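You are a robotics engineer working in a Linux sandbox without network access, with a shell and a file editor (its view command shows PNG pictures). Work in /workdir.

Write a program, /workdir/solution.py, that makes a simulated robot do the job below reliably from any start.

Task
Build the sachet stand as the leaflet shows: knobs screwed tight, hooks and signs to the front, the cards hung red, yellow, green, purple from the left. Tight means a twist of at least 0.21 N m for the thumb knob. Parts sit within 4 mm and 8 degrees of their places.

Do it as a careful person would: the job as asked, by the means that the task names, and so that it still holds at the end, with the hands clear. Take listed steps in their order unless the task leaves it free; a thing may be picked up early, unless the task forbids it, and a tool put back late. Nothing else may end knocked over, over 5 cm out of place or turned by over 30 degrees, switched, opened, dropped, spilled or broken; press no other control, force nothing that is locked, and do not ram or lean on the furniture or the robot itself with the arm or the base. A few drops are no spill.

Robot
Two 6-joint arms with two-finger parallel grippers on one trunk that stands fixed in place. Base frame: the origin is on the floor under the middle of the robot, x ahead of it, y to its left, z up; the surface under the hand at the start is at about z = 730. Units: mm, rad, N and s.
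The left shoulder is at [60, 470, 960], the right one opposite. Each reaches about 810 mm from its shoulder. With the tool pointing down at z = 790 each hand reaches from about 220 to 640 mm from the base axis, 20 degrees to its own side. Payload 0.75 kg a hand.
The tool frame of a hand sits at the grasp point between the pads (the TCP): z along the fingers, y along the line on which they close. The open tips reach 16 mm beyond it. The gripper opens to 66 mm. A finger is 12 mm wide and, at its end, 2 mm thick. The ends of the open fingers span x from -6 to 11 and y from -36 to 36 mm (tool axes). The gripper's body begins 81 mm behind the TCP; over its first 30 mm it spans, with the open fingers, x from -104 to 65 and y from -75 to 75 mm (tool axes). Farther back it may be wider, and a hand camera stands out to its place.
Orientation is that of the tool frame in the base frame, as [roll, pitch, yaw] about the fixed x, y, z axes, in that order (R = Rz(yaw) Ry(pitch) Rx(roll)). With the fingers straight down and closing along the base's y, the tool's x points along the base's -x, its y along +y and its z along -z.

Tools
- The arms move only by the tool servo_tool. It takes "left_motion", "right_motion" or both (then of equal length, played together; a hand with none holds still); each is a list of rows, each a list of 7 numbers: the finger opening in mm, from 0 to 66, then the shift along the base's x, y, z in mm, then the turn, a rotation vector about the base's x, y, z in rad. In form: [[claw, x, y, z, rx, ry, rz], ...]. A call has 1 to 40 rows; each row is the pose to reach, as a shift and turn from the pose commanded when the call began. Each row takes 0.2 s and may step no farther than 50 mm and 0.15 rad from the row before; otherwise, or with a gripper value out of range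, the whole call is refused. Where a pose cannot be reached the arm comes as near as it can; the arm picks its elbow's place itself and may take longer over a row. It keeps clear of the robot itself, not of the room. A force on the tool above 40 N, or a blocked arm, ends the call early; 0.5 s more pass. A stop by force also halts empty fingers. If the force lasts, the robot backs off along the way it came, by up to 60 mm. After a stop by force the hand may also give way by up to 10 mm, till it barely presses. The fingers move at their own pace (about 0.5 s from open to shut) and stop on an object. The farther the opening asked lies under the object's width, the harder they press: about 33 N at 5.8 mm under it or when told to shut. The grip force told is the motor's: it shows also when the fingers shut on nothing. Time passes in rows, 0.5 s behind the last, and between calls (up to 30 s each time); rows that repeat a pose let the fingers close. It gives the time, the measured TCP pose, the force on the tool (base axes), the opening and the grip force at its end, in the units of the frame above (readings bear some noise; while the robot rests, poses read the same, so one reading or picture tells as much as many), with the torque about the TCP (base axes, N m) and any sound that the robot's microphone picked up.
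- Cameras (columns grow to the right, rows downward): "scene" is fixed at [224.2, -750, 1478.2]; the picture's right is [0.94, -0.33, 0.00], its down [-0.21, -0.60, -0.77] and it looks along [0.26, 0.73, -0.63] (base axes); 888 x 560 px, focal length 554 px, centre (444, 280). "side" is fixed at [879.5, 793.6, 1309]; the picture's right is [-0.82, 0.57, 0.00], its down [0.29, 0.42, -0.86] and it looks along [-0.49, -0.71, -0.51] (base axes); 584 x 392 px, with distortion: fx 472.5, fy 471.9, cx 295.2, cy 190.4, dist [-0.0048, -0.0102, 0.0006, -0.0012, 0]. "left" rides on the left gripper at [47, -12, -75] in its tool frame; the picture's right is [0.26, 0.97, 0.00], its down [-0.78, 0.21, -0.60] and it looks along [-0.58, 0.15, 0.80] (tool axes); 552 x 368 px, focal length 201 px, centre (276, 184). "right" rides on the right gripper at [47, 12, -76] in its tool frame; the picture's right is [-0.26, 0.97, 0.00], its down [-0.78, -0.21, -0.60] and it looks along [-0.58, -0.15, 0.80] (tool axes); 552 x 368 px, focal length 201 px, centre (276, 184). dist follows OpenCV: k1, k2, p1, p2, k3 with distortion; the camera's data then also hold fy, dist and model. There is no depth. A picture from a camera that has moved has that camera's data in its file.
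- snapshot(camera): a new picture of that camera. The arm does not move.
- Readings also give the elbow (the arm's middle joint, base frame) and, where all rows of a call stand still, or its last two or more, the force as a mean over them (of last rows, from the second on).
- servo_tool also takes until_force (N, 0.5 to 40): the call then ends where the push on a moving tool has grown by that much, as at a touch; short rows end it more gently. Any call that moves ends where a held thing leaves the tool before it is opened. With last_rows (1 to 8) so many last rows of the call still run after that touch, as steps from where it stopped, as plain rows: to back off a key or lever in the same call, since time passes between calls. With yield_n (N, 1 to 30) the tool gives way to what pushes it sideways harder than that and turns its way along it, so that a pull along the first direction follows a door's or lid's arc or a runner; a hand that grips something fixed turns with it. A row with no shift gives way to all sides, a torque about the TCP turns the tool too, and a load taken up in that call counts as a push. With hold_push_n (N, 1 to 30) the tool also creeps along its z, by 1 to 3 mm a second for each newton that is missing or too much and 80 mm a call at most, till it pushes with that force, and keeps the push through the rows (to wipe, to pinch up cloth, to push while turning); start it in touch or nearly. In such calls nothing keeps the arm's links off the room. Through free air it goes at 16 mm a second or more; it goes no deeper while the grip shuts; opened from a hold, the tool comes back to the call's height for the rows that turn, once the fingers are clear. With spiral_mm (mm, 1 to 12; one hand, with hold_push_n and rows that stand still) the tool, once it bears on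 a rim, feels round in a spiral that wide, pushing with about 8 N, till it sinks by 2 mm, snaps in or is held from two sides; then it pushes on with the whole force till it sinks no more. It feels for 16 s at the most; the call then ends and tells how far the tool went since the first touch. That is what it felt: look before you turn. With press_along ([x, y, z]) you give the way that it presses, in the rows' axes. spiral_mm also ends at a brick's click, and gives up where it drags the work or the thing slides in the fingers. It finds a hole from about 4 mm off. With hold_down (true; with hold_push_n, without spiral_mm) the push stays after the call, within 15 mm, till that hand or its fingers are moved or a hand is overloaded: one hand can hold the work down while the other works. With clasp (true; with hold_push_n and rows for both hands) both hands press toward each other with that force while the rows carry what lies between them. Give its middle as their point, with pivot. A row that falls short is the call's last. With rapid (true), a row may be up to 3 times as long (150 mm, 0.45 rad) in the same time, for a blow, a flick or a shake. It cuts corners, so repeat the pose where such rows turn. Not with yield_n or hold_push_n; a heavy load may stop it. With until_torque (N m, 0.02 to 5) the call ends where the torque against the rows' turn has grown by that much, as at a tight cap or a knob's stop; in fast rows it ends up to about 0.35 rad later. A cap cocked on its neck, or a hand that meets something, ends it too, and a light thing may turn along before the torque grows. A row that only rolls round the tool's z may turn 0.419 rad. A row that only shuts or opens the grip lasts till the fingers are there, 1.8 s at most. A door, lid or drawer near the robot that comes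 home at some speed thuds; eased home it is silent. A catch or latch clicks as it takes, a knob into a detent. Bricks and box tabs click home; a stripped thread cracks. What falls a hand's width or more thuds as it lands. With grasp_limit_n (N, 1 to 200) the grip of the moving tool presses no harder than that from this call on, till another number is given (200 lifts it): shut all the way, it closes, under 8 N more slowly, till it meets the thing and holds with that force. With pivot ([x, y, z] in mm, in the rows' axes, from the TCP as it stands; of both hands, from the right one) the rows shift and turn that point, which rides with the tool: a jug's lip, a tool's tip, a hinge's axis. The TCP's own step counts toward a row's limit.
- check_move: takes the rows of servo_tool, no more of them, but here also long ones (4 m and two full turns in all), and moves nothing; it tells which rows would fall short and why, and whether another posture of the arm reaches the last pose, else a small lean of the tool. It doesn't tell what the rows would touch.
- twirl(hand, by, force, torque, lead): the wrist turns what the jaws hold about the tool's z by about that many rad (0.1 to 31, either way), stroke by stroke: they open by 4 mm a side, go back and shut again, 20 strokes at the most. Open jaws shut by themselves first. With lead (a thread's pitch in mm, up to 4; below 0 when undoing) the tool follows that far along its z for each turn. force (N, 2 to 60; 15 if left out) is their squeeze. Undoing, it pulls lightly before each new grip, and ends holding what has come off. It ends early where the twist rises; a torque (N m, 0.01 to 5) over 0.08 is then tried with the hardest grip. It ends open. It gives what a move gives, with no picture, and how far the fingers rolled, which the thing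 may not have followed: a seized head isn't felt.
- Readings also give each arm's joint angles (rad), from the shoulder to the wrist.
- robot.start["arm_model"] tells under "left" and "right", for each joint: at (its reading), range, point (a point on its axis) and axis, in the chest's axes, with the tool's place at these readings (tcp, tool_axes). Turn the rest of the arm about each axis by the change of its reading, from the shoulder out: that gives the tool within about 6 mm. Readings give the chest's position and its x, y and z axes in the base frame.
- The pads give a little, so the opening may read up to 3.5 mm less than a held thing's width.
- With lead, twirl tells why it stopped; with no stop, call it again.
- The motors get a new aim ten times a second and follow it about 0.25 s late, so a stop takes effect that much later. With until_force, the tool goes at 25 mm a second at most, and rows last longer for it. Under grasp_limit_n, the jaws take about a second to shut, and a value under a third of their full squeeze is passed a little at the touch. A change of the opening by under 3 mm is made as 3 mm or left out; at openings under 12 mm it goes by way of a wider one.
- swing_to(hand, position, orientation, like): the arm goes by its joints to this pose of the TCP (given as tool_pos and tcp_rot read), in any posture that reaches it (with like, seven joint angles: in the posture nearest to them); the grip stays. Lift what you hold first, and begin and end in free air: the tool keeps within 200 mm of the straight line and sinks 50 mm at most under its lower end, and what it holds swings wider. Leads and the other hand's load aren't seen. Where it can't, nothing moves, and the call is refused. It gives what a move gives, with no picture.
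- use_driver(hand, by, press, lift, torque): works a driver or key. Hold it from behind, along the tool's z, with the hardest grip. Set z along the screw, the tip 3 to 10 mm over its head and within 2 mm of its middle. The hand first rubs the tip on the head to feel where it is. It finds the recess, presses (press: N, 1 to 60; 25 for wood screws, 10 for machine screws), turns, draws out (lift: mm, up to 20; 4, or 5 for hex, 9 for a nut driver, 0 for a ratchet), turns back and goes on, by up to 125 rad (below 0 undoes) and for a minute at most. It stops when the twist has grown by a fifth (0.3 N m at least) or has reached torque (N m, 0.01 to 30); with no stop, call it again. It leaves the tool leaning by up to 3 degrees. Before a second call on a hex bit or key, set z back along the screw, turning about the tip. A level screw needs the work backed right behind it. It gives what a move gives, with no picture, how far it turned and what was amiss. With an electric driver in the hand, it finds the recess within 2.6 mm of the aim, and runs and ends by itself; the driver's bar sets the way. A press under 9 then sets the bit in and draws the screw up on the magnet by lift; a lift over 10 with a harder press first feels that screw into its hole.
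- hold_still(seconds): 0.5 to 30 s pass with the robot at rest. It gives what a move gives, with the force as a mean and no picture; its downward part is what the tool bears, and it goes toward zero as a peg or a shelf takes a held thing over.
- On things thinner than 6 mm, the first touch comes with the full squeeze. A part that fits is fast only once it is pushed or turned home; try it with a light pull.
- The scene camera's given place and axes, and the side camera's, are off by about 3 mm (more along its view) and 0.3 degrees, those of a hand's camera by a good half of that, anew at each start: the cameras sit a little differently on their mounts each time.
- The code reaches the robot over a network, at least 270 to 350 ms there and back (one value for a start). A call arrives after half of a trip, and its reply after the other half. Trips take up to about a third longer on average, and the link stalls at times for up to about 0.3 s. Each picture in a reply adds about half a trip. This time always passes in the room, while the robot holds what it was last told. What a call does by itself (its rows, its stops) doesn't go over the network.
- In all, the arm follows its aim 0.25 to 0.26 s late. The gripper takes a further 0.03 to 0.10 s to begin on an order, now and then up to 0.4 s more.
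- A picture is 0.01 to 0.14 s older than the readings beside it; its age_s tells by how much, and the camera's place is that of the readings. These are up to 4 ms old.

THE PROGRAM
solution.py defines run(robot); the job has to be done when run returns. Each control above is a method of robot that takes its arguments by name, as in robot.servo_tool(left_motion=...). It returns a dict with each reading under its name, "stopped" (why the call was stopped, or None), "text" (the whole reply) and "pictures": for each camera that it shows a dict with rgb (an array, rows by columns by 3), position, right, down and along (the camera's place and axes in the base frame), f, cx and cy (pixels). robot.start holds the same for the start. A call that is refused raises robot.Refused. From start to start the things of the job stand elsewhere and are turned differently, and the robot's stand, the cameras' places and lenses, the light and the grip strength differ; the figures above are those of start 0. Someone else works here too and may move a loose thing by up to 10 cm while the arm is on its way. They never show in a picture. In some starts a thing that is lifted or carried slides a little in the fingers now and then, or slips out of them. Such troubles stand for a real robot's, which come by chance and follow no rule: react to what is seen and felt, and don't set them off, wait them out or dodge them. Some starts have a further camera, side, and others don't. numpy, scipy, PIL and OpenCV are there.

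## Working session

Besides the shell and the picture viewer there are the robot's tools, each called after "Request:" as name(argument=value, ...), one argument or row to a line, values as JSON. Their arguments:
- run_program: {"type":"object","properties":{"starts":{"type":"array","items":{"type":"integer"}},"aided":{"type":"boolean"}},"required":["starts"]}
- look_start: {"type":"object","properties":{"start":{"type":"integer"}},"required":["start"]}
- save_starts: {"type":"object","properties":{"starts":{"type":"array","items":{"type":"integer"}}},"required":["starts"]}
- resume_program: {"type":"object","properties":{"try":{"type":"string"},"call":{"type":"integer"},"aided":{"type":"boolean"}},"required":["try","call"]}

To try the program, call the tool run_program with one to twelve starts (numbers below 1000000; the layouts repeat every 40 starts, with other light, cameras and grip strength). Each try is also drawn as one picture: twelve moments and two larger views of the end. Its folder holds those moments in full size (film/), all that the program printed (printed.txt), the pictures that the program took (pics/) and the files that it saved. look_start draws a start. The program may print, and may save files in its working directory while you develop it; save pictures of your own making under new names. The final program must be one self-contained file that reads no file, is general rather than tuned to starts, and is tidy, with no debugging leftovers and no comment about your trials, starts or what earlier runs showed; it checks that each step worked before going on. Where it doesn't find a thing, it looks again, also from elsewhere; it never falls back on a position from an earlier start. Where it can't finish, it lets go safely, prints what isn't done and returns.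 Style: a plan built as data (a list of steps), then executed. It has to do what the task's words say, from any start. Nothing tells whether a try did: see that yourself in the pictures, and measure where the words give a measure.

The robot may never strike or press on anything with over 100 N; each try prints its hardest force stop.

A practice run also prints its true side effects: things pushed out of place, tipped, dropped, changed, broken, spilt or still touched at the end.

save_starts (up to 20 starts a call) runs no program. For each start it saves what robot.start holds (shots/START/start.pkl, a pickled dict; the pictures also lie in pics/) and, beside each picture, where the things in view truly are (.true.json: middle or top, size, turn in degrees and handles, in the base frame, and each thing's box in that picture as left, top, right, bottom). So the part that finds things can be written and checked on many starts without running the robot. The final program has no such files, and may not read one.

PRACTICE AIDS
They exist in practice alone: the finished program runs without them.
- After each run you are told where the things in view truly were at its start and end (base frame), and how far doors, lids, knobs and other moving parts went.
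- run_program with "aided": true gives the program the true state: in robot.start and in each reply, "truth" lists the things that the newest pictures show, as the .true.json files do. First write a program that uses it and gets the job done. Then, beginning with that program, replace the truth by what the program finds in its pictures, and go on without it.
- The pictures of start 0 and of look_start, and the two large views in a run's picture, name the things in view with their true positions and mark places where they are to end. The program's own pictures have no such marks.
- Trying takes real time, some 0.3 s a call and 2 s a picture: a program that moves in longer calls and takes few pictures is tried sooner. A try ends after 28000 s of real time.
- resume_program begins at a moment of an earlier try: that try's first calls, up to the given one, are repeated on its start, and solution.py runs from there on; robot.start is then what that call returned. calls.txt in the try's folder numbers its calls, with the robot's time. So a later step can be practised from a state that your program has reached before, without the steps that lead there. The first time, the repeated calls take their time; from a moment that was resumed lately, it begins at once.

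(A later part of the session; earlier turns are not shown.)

```bash
cd /workdir; cat src/i_find.py; cat dev/hooks.py
```

```text
# ---------------------------------------------------------------- finding things

GAZE = unit([0, -0.33, 1])
VIEWS = [f"view {i}" for i in range(4)]


@dataclass
class Rest:
    """One way for a thing to lie: its turn, the height of its middle over the table, and the doubt about both."""
    attitude: np.ndarray
    height: float
    lift: float = 0.1
    tilts: tuple = (0.05, 0.05)
    yaws: tuple = (-180, 180)


LEVEL = np.eye(3)
RESTS = {
    "foot": [Rest(LEVEL, 25)],
    "left tray": [Rest(LEVEL, 21.5, yaws=(-125, -55))],
    "right tray": [Rest(LEVEL, 19, yaws=(-125, -55))],
    "bar": [Rest(LEVEL, 18, 5, (13, 2.5))],
    "knob": [Rest(LEVEL, 16, 0.3, (0.5, 0.5), (0, 45))],
    "post": [Rest(Rx(np.pi / 2), 14, 4, (2, 3))],
    "plate": [], "header": [], "card": [],
    "hook": [Rest(Rx(rad(12)), 17, 3, (6, 2)), Rest(Ry(rad(95)), 17, 5, (6, 8)), Rest(Ry(rad(-95)), 17, 5, (6, 8))]}


@dataclass(eq=False)
class Guess:
    """A pose on a parent, and its doubt in the axes of another pose; the picture is the one that it was found in."""
    parent: str
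    base: np.ndarray
    doubt: np.ndarray
    about: np.ndarray = field(default_factory=pose)
    picture: Picture = None


Outlook = namedtuple("Outlook", "cost hand pose way", defaults=(None, None, None))
cost_of = itemgetter(0)


def slants(tilts, apart):
    """Directions that lean from straight down by these degrees, all round."""
    return [Rz(rad(toward)) @ Ry(-rad(tilt)) @ -Z for tilt in tilts for toward in range(0, 360, apart)]


def kind_of(name):
    return next((word for word in name.split() if word in RESTS), name)


def middle_of(name):
    points = corners(SHAPES[name].boxes).reshape(-1, 3)
    return (points.min(0) + points.max(0)) / 2


def discrepancy(name, A, B):
    """How far apart two poses put a thing; a knob looks the same turned, and so does a post."""
    probes = corners(SHAPES[name].boxes[:1])[0] if kind_of(name) != "hook" else WIRE
    probes = probes * (Z if kind_of(name) in ("knob", "post") else 1)
    return norm(apply(A, probes) - apply(B, probes), axis=1).max()


def sweep(picture, eye, name, rest, centre, reach):
    """Scores a thing's colours and edges against a picture at every place and yaw of a patch of table; gives the best."""
    shape, middle, back = SHAPES[name], middle_of(name), inv(eye)
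    size = norm(corners(shape.boxes)[..., :2] - middle[:2], axis=2).max()
    step = float(np.clip(size / 25 + 1.2, 2.5, 9))
    grid = np.stack(np.meshgrid(*(np.arange(-r, r + 1, step) for r in np.broadcast_to(reach, 2)), [0]), -1).reshape(-1, 3)
    shifts, centre = (grid @ back[:3, :3].T).astype(np.float32), np.r_[centre[:2], TABLE + rest.height]
    scale = max(0.6 * step * picture.f / norm(centre - eye[:3, 3]), 1.3)
    kinds, paints = np.unique(shape.samples[:, 12].astype(int)), np.unique(shape.spots[:, 6].astype(int))
    nearness = np.exp(-0.5 * (np.arange(256) / 4 / scale) ** 2) - 0.35
    layers = [(100 * nearness).astype(np.int8)[picture.edge_distance(MATERIALS[m], b)] for m in kinds for b in range(DIRECTIONS)]
    layers += [(100 * cv2.dilate(picture.material(MATERIALS[m]), None) - 60).astype(np.int8) for m in paints]
    layers = np.pad(np.stack(layers) * (picture.blocked == 0), ((0, 0), (1, 1), (1, 1)))
    (width, height), random, found = picture.size + 2, np.random.default_rng(0), []

    def read(points, alive, layer_at):
        points = points.astype(np.float32) + shifts[alive, None]
        u, v = (points[..., k] / np.maximum(points[..., 2], 10) for k in (0, 1))
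        column = np.clip(u * picture.f + picture.centre[0] + 1.5, 0, width - 1).astype(np.int32)
        row = np.clip(v * picture.f + picture.centre[1] + 1.5, 0, height - 1).astype(np.int32)
        return layers.ravel()[(layer_at(u, v) * height + row) * width + column] / 100

    for yaw in np.arange(*rad(rest.yaws), 1.4 * step / size):
        R = Rz(yaw) @ rest.attitude
        T = pose(centre - R @ middle, R)
        C, alive, scores = back @ T, np.arange(len(grid)), np.zeros(len(grid))
        spots, s = shape.turned_to(inv(C)[:3, 3]), facing(picture, name, shape, C)
        if len(spots):
            scores += 0.6 * read(apply(C, spots[:, :3]), alive, lambda u, v: len(kinds) * DIRECTIONS + np.searchsorted(paints, spots[:, 6])).mean(1)
            alive = np.flatnonzero(scores > min(scores.max() - 0.2, np.percentile(scores, 97)))
        s = s.only(~hidden(inv(C)[:3, 3], s.points, shape.solids))
        s = s.only(random.permutation(len(s.points))[:130])
        weights = s.weights * np.where(s.outline, 1, 0.4)
        for some in (slice(20), slice(20, None)):
            t = (s.tangents[some] @ C[:3, :3].T * s.sides[some, None]).astype(np.float32).T
            first = np.searchsorted(kinds, s.materials[some]) * DIRECTIONS
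            bins = lambda u, v: (np.arctan2(u * t[2] - t[0], t[1] - v * t[2]) * DIRECTIONS / 2 / np.pi + DIRECTIONS + 0.5).astype(np.int32)
            scores[alive] += read(apply(C, s.points[some]), alive, lambda u, v: first + bins(u, v) % DIRECTIONS) @ weights[some] / weights.sum()
            alive = alive[np.argsort(-scores[alive])[:len(alive) // 6 + 60]]
        found += [(scores[i], shifted(T, grid[i])) for i in alive[:40]]
    return found, step, size


class Finding(Cell):
    refound, witness = None, ()

    def park(self, hand):
        """Takes a hand out of the other's way."""
        T = leaning((260, -400 * SIDE[hand], 1060))
        if norm(self.arms[hand].true_pose()[:3, 3] - T[:3, 3]) > 60:
            self.travel(hand, T)

    def strain(self, hand, T, gap, obstacles):
        """How ill a tool pose suits an arm; infinite where the arm cannot take it. The fingertips may come close."""
        arm = self.arms[hand]
        q = arm.solve(T)
        if joint_room(q) < 0.04 or q[2] < 0.42:
            return np.inf
        room = separation(arm.boxes(q, gap), obstacles)
        room[:2 * len(FINGER)] += np.tile([4, 2, 0, 0, 0], 2)
        if room.min() < 3:
            return np.inf
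        cramped = 40 * max(0.3 - joint_room(q), 0) + 25 * max(0.95 - q[2], 0) + 10 * max(0.45 - q[4], 0)
        return cramped + 0.6 * max(14 - room[len(FINGER) * 2:].min(), 0) + 0.4 * max(8 - room.min(), 0)

    def outlooks(self, hand, point, distance, way, cost):
        """The tool poses at which a hand's camera looks that way at a point, each with its cost."""
        arm, mount = self.arms[hand], self.estimate.frames[hand].base
        level = Rotation.align_vectors([way], [mount[:3, :3] @ GAZE])[0].as_matrix()
        for roll in rad(np.arange(0, 360, 30)):
            R = turn(roll * way) @ level
            T = pose(point - distance * way - R @ mount[:3, 3], R)
            q = arm.solve(T)
            if joint_room(q) > 0.1:
                yield Outlook(cost + 3 * np.abs(q - arm.q).max(), hand, T, way)

    def easiest(self, outlooks, obstacles):
        """The outlook that costs least with its strain, among those that keep well clear of each hand's obstacles."""
        best = Outlook(np.inf)
        for cost, hand, T, way in sorted(outlooks, key=cost_of):
            arm = self.arms[hand]
            if cost < best.cost and self.clearance(hand, [arm.solve(T)], obstacles[hand])[0] > 35:
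                best = min(best, Outlook(cost + self.strain(hand, T, arm.gap, obstacles[hand]), hand, T, way), key=cost_of)
        return best

    def vantage(self, point, distance, used, hands, wish):
        """Takes a hand's camera to where it sees a point from a direction not yet used."""
        outlooks = []
        for way in (-Z, *slants((18, 35, 50), 45)):
            cost = 0.3 * angle_between(way, wish) + sum(max(40 - angle_between(way, other), 0) for other in used)
            outlooks += [outlook for hand in hands for outlook in self.outlooks(hand, point, distance, way, cost)]
        best = self.easiest(outlooks, {hand: self.obstacles(hand, [OTHER[hand]]) for hand in hands})
        if not best.hand:
            raise Trouble("no camera gets a view there")
        self.park(OTHER[best.hand])
        self.travel(best.hand, best.pose)
        return best

    def keep(self, picture):
        """Holds on to a picture for later searches; a hand's picture gets a frame of its own, where its camera was."""
        if picture.name in HANDS:
            names = [view.name for view in self.views if view.name not in self.grey]
            name = next((n for n in VIEWS if n not in names), None) or names[0]
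            self.estimate.put(name, picture.name, np.eye(4), np.zeros(6))
            self.estimate.attach(name, None)
            picture.name = name
        self.views = [view for view in self.views if view.name != picture.name] + [picture]
        self.look(picture.name, self.things(), picture)

    def view(self, point, distance, used=(), hands=HANDS, wish=-Z):
        outlook = self.vantage(point, distance, used, hands, wish)
        self.keep(self.snap(outlook.hand))
        return outlook.way

    def look_afresh(self):
        self.views = []
        for camera in sorted(set(self.grey) - set(HANDS)):
            self.keep(self.snap(camera))

    def lineage(self, name):
        """A thing and what it rests on, from the table up."""
        parent = self.estimate.frames[name].parent
        return (self.lineage(parent) if parent in SHAPES else []) + [name]

    def surroundings(self, name):
        return np.concatenate([TRUNK, *(placed(self.pose(n), SHAPES[n].boxes) for n in self.things() if name not in self.lineage(n))])

    def guesses(self, picture, name, centre, reach):
        """The likeliest few poses of a thing that differ from each other and leave room for the other things."""
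        others, middle, found, out = self.surroundings(name), middle_of(name), [], []
        for rest in RESTS[kind_of(name)]:
            poses, step, size = sweep(picture, self.pose(picture.name), name, rest, centre, reach)
            doubt, about = np.r_[0.6 * step, 0.6 * step, rest.lift, rad(rest.tilts), step / size], pose(middle, rest.attitude.T)
            found += [(score, Guess(None, T, doubt, about, picture), 3 * step, step + rest.lift) for score, T in poses]
        for score, guess, apart, overlap in sorted(found, key=lambda f: -f[0])[:400]:
            if len(out) < 4 and score > 0.05 and all(discrepancy(name, guess.base, other.base) > apart for other in out):
                if separation(placed(guess.base, SHAPES[name].boxes), others).min() > -2 - overlap:
                    out.append(guess)
        return out

    def evidence(self, picture, name, fit):
        """How well a picture bears a thing out by its edges and colours: above zero for it, below against it."""
        colours = self.estimate.likeness(picture, name, fit.step)
        weight = min(len(colours), 8)
        share = (12 * fit.support[name] + weight * colours.sum() / max(len(colours), 1)) / (12 + weight)
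        return (share - 0.6) * np.sqrt(fit.counts[name])

    def judge(self, name, guess):
        """Takes a guess for true and fits it to the kept pictures; gives what each of them says to it."""
        estimate, verdicts = self.estimate, []
        estimate.put(name, guess.parent, guess.base, np.zeros(6), SHAPES[name])
        estimate.loosen(name, guess.doubt, guess.about)
        if guess.picture in self.views:
            estimate.ride(name, guess.picture.name)
        for picture in sorted(self.views[::-1], key=lambda view: view is not guess.picture):
            fit = estimate.fit(picture, [name])
            verdicts.append(self.evidence(picture, name, fit) * (0.6 if picture.name in self.grey else 1))
            if verdicts[-1] > 0:
                estimate.accept(fit)
            elif sum(verdicts) < -1:
                break
        return np.array(verdicts)

    def decide(self, name, guesses, enough):
        """Keeps the guess that two pictures bear out better than any rival. Gives the best guess's pose, and if it was kept."""
        estimate, trials = self.estimate, []
        if name not in estimate.frames:
            estimate.put(name, None, np.eye(4), np.zeros(6), SHAPES[name])
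            estimate.frames[name].shown = False
        before = estimate.save()
        for guess in list(guesses):
            verdicts = self.judge(name, guess)
            if not guess.parent and separation(placed(self.pose(name), SHAPES[name].boxes), self.surroundings(name)).min() < -6:
                verdicts = np.array([-2.0])
            trials.append((verdicts.sum() + 1.5 * bool(guess.parent), (verdicts > 0.3).sum(), self.pose(name), estimate.save()))
            estimate.restore(before)
            if verdicts.sum() < -1:
                guesses.remove(guess)
        merit, witnesses, T, after = max(trials, key=lambda trial: trial[0], default=(0, 0, None, None))
        rivals = [m for m, _, U, _ in trials if 9 < discrepancy(name, T, U)
                  and separation(placed(T, SHAPES[name].boxes), placed(U, SHAPES[name].boxes)).min() < 0]
        kept = merit > enough and witnesses > (enough > 2) and merit - max(rivals, default=0) > enough / 4
        if kept:
            estimate.restore(after)
        return (T if merit > 1 else None), kept

    def locate(self, name, centre, reach, seats=()):
        """Finds a thing in one of some seats or anywhere in a patch of table, looking from elsewhere as long as in doubt."""
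        guesses, searched, used = list(seats), [], []
        size = np.ptp(corners(SHAPES[name].boxes).reshape(-1, 3), axis=0).max()
        for attempt in range(6):
            best, kept = self.decide(name, guesses, 3.5) if attempt == 0 and seats else (None, False)
            if not kept:
                for view in self.views[::-1]:
                    if view not in searched and (size > 250 or view.name not in self.grey) and len(guesses) < 10:
                        guesses += self.guesses(view, name, centre, reach)
                        searched.append(view)
                best, kept = self.decide(name, guesses, 3.5 if attempt < 4 else 2)
            if kept:
                return
            aim = np.r_[centre[:2] + 0.5 * np.multiply(reach, ring(0, 0, attempt > 0, 3)[attempt % 3]), TABLE]
            aim = aim if best is None else apply(best, middle_of(name))
            used.append(self.view(aim, 240 + 0.5 * size if best is not None else 400, used, self.free_hands()))
        raise Trouble(f"the {name} is not to be seen")

    def free_hands(self):
        return [hand for hand in HANDS if not self.arms[hand].held]

    def suspect(self, pictures, name, doubt, about):
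        """Adds much doubt about a thing where it then fits the pictures clearly better, as it does when it has shifted."""
        estimate, before, merits = self.estimate, self.estimate.save(), []
        for share in (0, 1):
            estimate.loosen(name, share * np.array(doubt), about)
            fits = []
            for picture in pictures:
                fits.append(estimate.fit(picture, [name], 1 + share))
                if fits[-1].merit > 0.51:
                    estimate.accept(fits[-1])
            merits.append(np.average([fit.merit for fit in fits], weights=[np.sqrt(fit.counts[name] + 0.01) for fit in fits]))
            estimate.restore(before)
        if merits[1] > max(merits[0] + 0.11, 0.55):
            estimate.loosen(name, doubt, about)

    def roll_call(self, picture):
        """Makes sure that a picture does not show a tray or the foot to have been moved."""
        estimate = self.estimate
        for name in sorted(set(BASES) & set(self.things()) - {self.refound}):
            here, before = estimate.fit(picture, [name]), estimate.save()
            if here.counts[name] < 30 or here.merit > 0.68:
                continue
            for guess in self.guesses(picture, name, apply(self.pose(name), middle_of(name)), 115):
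                estimate.put(name, None, guess.base, np.zeros(6))
                estimate.loosen(name, guess.doubt, guess.about)
                there = estimate.fit(picture, [name])
                estimate.restore(before)
                if there.counts[name] >= 30 and there.merit > max(here.merit + 0.15, 0.68):
                    raise Lost(name, "has been moved")

    def borne_out(self, name, pictures):
        return sum(self.evidence(picture, name, self.estimate.fit(picture, [name])) for picture in pictures)

    def verify(self, hand, name, marks, doubt):
        """Looks at a thing among its neighbours and makes sure that it is there."""
        pictures, T = [self.snap(camera) for camera in (hand, *self.witness)], self.pose(name)
        self.roll_call(pictures[0])
        self.suspect(pictures, name, doubt, pose(middle_of(name), T[:3, :3].T))
        for picture in pictures:
            self.look(picture.name, marks, picture)
        if self.borne_out(name, pictures) < -1.2 and name != self.refound:
            raise Lost(name)
        self.refound = None
        return pictures

    def settle_on_trays(self):
        """Loose parts that lie on a tray ride with it."""
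        for tray, name in product(TRAYS, set(self.things()) - set(BASES)):
            point = apply(self.estimate.relative(name, tray), middle_of(name)) - SHAPES[tray].boxes[0, 0]
            if not self.estimate.frames[name].parent and np.all(np.abs(point[:2]) < SHAPES[tray].boxes[0, 4, :2]):
                self.estimate.attach(name, tray)

    def refind(self, name):
        """Looks afresh for a thing, and for what it lay on, around the place where it was last known."""
        self.view(apply(self.pose(name), middle_of(name)), 340, (), self.free_hands())
        for thing in self.lineage(name):
            frame = self.estimate.frames[thing]
            seat = Guess(frame.parent, frame.base, spread(12, 0.05, 0.1, 4) if thing in BASES else spread(2, 1, 1, 2))
            self.locate(thing, apply(self.pose(thing), middle_of(thing)), 150, [seat])
        self.settle_on_trays()
        self.refound = name


# ---------------------------------------------------------------- the first look round

POST_RACK = [Guess("left tray", pose((x, 0, 8)), spread(0.4, 0.5, 0.1, 1)) for x in (-35, 35)]
HOOK_RACK = [Guess("left tray", pose((-30 + 48 * i, -155, 22), Rx(rad(3))), spread(0.4, 1.5, 0.4, 2)) for i in range(4)]
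CARD_RACK = [Guess("right tray", pose((x, 125, 8)), spread(0.5, 1, 0.1, 1)) for x in (-96, -32, 32, 96)]
SIGN_RACKS = {name: [Guess("right tray", pose((0, y, 8)), spread(0.4, 1, 0.1, 0.4))] for name, y in (("plate", -90), ("header", 0))}
TABLE_TOP = boxes_from([((150, 1200), (-1500, 1500), (TABLE - 60, TABLE))])
UNSEEN = boxes_from([((230, 1200), (-1500, 1500), (TABLE, 965)), ((560, 1200), (-1500, 1500), (TABLE, 1040))])
BASES = {"right tray": ((450, -380), (170, 230)), "left tray": ((450, 280), (170, 230)), "foot": ((450, -50), (210, 260))}


class Survey(Finding):
    def spot_on(self, name, x, y):
        return apply(self.pose(name), (x, y, 8))

    def forget(self, names):
        for name in set(names) & set(self.things()):
            self.estimate.frames[name].shown = False

    def find_bases(self):
        """Finds the trays and the foot, then the table's edge."""
        for hand in HANDS if self.things() else ():
            self.park(hand)
        self.forget(BASES)
        self.fixed = np.concatenate([TABLE_TOP, UNSEEN])
        self.look_afresh()
        for name, (centre, reach) in BASES.items():
            self.decide(name, [g for view in self.views for g in self.guesses(view, name, np.array(centre), reach)], 1.5)
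        for hand, arm in self.arms.items():
            self.slide(hand, shifted(arm.true_pose(), (1065 - arm.true_pose()[2, 3]) * Z), 30)
        for (name, (centre, reach)), hands in zip(BASES.items(), (["right"], ["left"], HANDS)):
            known = name in self.things()
            self.view(apply(self.pose(name), middle_of(name)) if known else np.r_[centre, TABLE], 420, (), hands)
            self.locate(name, np.array(centre), reach, [Guess(None, self.pose(name), spread(12, 0.05, 0.1, 2))] if known else [])
        self.find_edge()

    def find_edge(self):
        """Finds where the table ends before the trays, and keeps the arms from the leaflet and the rest of the table."""
        trays = np.array([corners(placed(self.pose(n), SHAPES[n].boxes[:1]))[0] for n in TRAYS])
        front, back, middle = trays[..., 0].min(), trays[..., 0].max(), trays[..., 1].mean()
        guesses = [Guess(None, pose((front - d, middle, TABLE)), [9, 0, 0.3, 0, 0, 0.01]) for d in (20, 45, 70)]
        before, trials = self.estimate.save(), []
        for guess in guesses:
            trials.append((self.judge("edge", guess).sum(), self.pose("edge")[0, 3]))
            self.estimate.restore(before)
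        merit, edge = max(trials)
        self.edge = min(edge, front - 10) if merit > 2 else front - 15
        self.fixed = np.concatenate([TABLE_TOP, boxes_from([
            ((back + 40, 1200), (middle - 280, middle + 280), (TABLE, 1020)), ((back + 170, 1200), (-1500, 1500), (TABLE, 1500)),
            ((edge, 1200), (-1500, trays[..., 1].min() - 70), (TABLE, 930)), ((edge, 1200), (trays[..., 1].max() + 260, 1500), (TABLE, 1100))])])

    def survey_right_tray(self):
        centre = self.spot_on("right tray", 0, 20)
        self.view(self.spot_on("right tray", 0, 90) + 60 * Z, 300, (), ["right"], X - Z)
        self.roll_call(self.views[-1])
        self.forget([*SIGN_RACKS, *(colour + " card" for colour in COLOURS)])
        for name, seats in SIGN_RACKS.items():
            self.locate(name, centre, 200, seats)
        for colour in COLOURS:
            self.locate(colour + " card", centre, 200, CARD_RACK)
        self.unsurveyed.discard("right tray")
        self.settle_on_trays()

    def survey_left_tray(self):
        way = self.view(self.spot_on("left tray", 30, -130), 300, (), ["left"])
        self.view(self.spot_on("left tray", -30, -130), 320, [way], ["left"])
        self.roll_call(self.views[-1])
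        self.forget(name for name in SHAPES if kind_of(name) in ("post", "hook", "knob", "bar"))
        for i, seat in enumerate(POST_RACK, 1):
            self.locate(f"post {i}", self.spot_on("left tray", 0, -60), 200, [seat])
        loose = [i for i, seat in enumerate(HOOK_RACK, 1) if not self.decide(f"hook {i}", [seat], 3.5)[1]]
        for i in (1, 2):
            self.locate(f"knob {i}", self.spot_on("left tray", 90, -30), 120)
        self.locate("bar", self.spot_on("left tray", -70, -110), (190, 120))
        for i in loose:
            self.locate(f"hook {i}", apply(self.pose("left tray") @ HOOK_RACK[i - 1].base, middle_of("hook 1")), 120, [HOOK_RACK[i - 1]])
        self.unsurveyed.discard("left tray")
        self.settle_on_trays()
# ======== dev hooks
import pickle,time,os,json,sys
np.set_printoptions(precision=2,suppress=True,linewidth=200)
CALLS=[0]; T0=time.time(); LOG=[]; CLOCK=[0]; TRUTH={}; SAVE=[True]
class Spy:
    def __init__(s,r): s._r=r; s.start=r.start; s.Refused=r.Refused; s._truth(r.start)
    def _truth(s,r):
        t2={}
        for t in r.get('truth') or []: t2.setdefault(t['name'],[]).append(t)
        TRUTH.update(t2)
    def __getattr__(s,n):
        def f(**k):
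            CALLS[0]+=1; r=getattr(s._r,n)(**k); CLOCK[0]=r.get('clock',CLOCK[0]); s._truth(r)
            odd=[l for l in r['text'].split('\n') if not l.startswith(('left_','right_','left joints','right joints','clock','chest','taken','picture','truth','stops so far')) and l.strip()]
            if n!='snapshot' and (r['stopped'] or odd): say('  <%s> %s'%(n,(r['stopped'] or ' / '.join(odd)).replace('; the commanded pose is now the measured one','').replace('stopped in row','row')[:200]),*[o[-42:] for o in odd if 'first touch' in o])
            return r
        return f
def say(*a): print('[%d %.0f]'%(CALLS[0],CLOCK[0]),*a,flush=True,**({'file':open('log.txt','a')} if SAVE[0] else {}))
def short(n): return n.replace(' card','').replace('left tray','LT').replace('right tray','RT').replace('hook ','h').replace('post ','p').replace('knob ','k')
def overlay(E,pic,names,step=None,k=2,gain=1.3):
    im=np.clip(255*(pic.rgb[:,:,::-1]/255.)**(1/gain),0,255).astype('uint8'); im=cv2.resize(im,None,fx=k,fy=k,interpolation=cv2.INTER_CUBIC)
    eye=inv(E.pose(pic.name,step))
    for n in names:
        s=E.sighting(pic,n,step)
        for (u,v),o in zip(pic.project(apply(eye@E.pose(n,step),s.points)),s.outline):
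            cv2.circle(im,(int(round(((u+.5)*k-.5)*16)),int(round(((v+.5)*k-.5)*16))),int(8*min(k,1.6)),(0,255,0) if o else (0,255,255),-1,cv2.LINE_AA,4)
    return im
def dump(cell,name,**extra):
    robot,cell.robot=cell.robot,None
    shapes={n:f.shape for n,f in cell.estimate.frames.items()}
    for f in cell.estimate.frames.values(): f.shape=bool(f.shape)
    frames=cell.estimate.frames; cell.estimate.frames={n:dict(f.__dict__) for n,f in frames.items()}
    d=dict(cell={k:v for k,v in cell.__dict__.items() if k not in('arms','estimate','views','errand','step','placed_by','again','seats')},seats={n:(type(v).__name__,dict(v.__dict__)) for n,v in cell.__dict__.get('seats',{}).items()},P=cell.estimate.P.astype('f4' if 'data' in extra else 'f8'),frames=cell.estimate.frames,arms={h:{k:v for k,v in a.__dict__.items() if k!='estimate'} for h,a in cell.arms.items()},calls=CALLS[0],**extra)
    pickle.dump(d,open(name,'wb'))
    cell.estimate.frames=frames; cell.robot=robot
    for n,f in frames.items(): f.shape=shapes[n]
def load(name,robot=None,cls=None):
    d=pickle.load(open(name,'rb')); cls=cls or globals().get('Job',Cell); c=cls.__new__(cls); c.__dict__.update(d['cell']); c.robot=robot; c.views=[]; c.errand=None; c.step=None; c.placed_by={}; c.again=[]; c.__dict__.setdefault('unsurveyed',set()); c.seats={n:globals()[k](**v) for n,(k,v) in d.get('seats',{}).items()}; E=c.estimate=Estimate(); E.P=d['P'].astype('f8')
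    E.frames={n:Frame(**{**f,'shape':SHAPES[n] if f['shape'] else None}) for n,f in d['frames'].items()}; c.arms={}
    for h,v in d['arms'].items():
        a=c.arms[h]=Arm.__new__(Arm); a.__dict__.update(v); a.estimate=E; E.arms[a.tool]=a
    CALLS[0]=d['calls']; c.extra=d; return c
_look,_picture=Cell.look,Cell.picture
def picture_(s,camera,data):
    p=_picture(s,camera,data); p.data={k:v for k,v in data.items()}; p.call=CALLS[0]; return p
def look_(s,camera,names,picture=None,**k):
    picture=picture or s.snap(camera); t=time.process_time(); tag='%04d_%s'%(picture.call,camera)
    if SAVE[0]:
        os.makedirs('o',exist_ok=True)
        while os.path.exists(f'o/{tag}.pkl'): tag+='x'
        dump(s,f'o/{tag}.pkl',data={k:v for k,v in picture.data.items() if k!='rgb'},names=list(names),camera=camera,call=picture.call)
    fit=_look(s,camera,names,picture,**k)
    say('  look',camera,'z%.1f'%fit.surprise,' '.join('%s:%d/%d'%(short(n),100*fit.support[n],fit.counts[n]) for n in fit.counts if fit.counts[n]>4),'(%.1fs)'%(time.process_time()-t))
    if SAVE[0]: cv2.imwrite(f'o/{tag}.jpg',overlay(s.estimate,picture,names,k=1.5),[1,80])
    return fit
Cell.look,Cell.picture=look_,picture_
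def show(T): return '(%.1f %.1f %.1f | %.1f %.1f %.1f)'%(*T[:3,3],*Rotation.from_matrix(T[:3,:3]).as_euler('xyz',degrees=True))
def from_truth(cell):
    E=cell.estimate; T=TRUTH; put=lambda n,p,b,s: E.put(n,p,b,s,SHAPES[n])
    fl=lambda t,z=TABLE: flat(*t['centre'][:2],z,rad(t['yaw']))
    put('foot',None,fl(T['sachet stand foot'][0]),spread(1,.05,.1,.6))
    P=T['square post']; L=flat(*np.mean([p['centre'][:2] for p in P],0),TABLE,rad(P[0]['yaw']))
    put('left tray',None,L,spread(1,.05,.1,.6)); put('right tray',None,fl(T['spice header'][0]),spread(1,.05,.1,.6))
    for i,x in ((1,-35),(2,35)): put(f'post {i}','left tray',pose((x,0,8)),spread(.4,.5,.1,1))
    for i in range(4): put(f'hook {i+1}','left tray',pose((-30+48*i,-155,22),Rx(rad(3))),spread(.4,1.5,.4,2))
    for i,t in enumerate(T['thumb knob']): put(f'knob {i+1}','left tray',inv(L)@fl(t,TABLE+8),spread(1,.1,.1,2))
    t=T['cross bar'][0]; put('bar','left tray',inv(L)@fl(t,t['centre'][2]-7),spread(1,.5,.5,.6))
    put('plate','right tray',pose((0,-90,8)),spread(.4,1,.1,.5)); put('header','right tray',pose((0,0,8)),spread(.4,1,.1,.3))
    for c,x in (('green',-96),('red',-32),('purple',32),('yellow',96)): put(c+' card','right tray',pose((x,125,8)),spread(.5,1,.1,1))
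```

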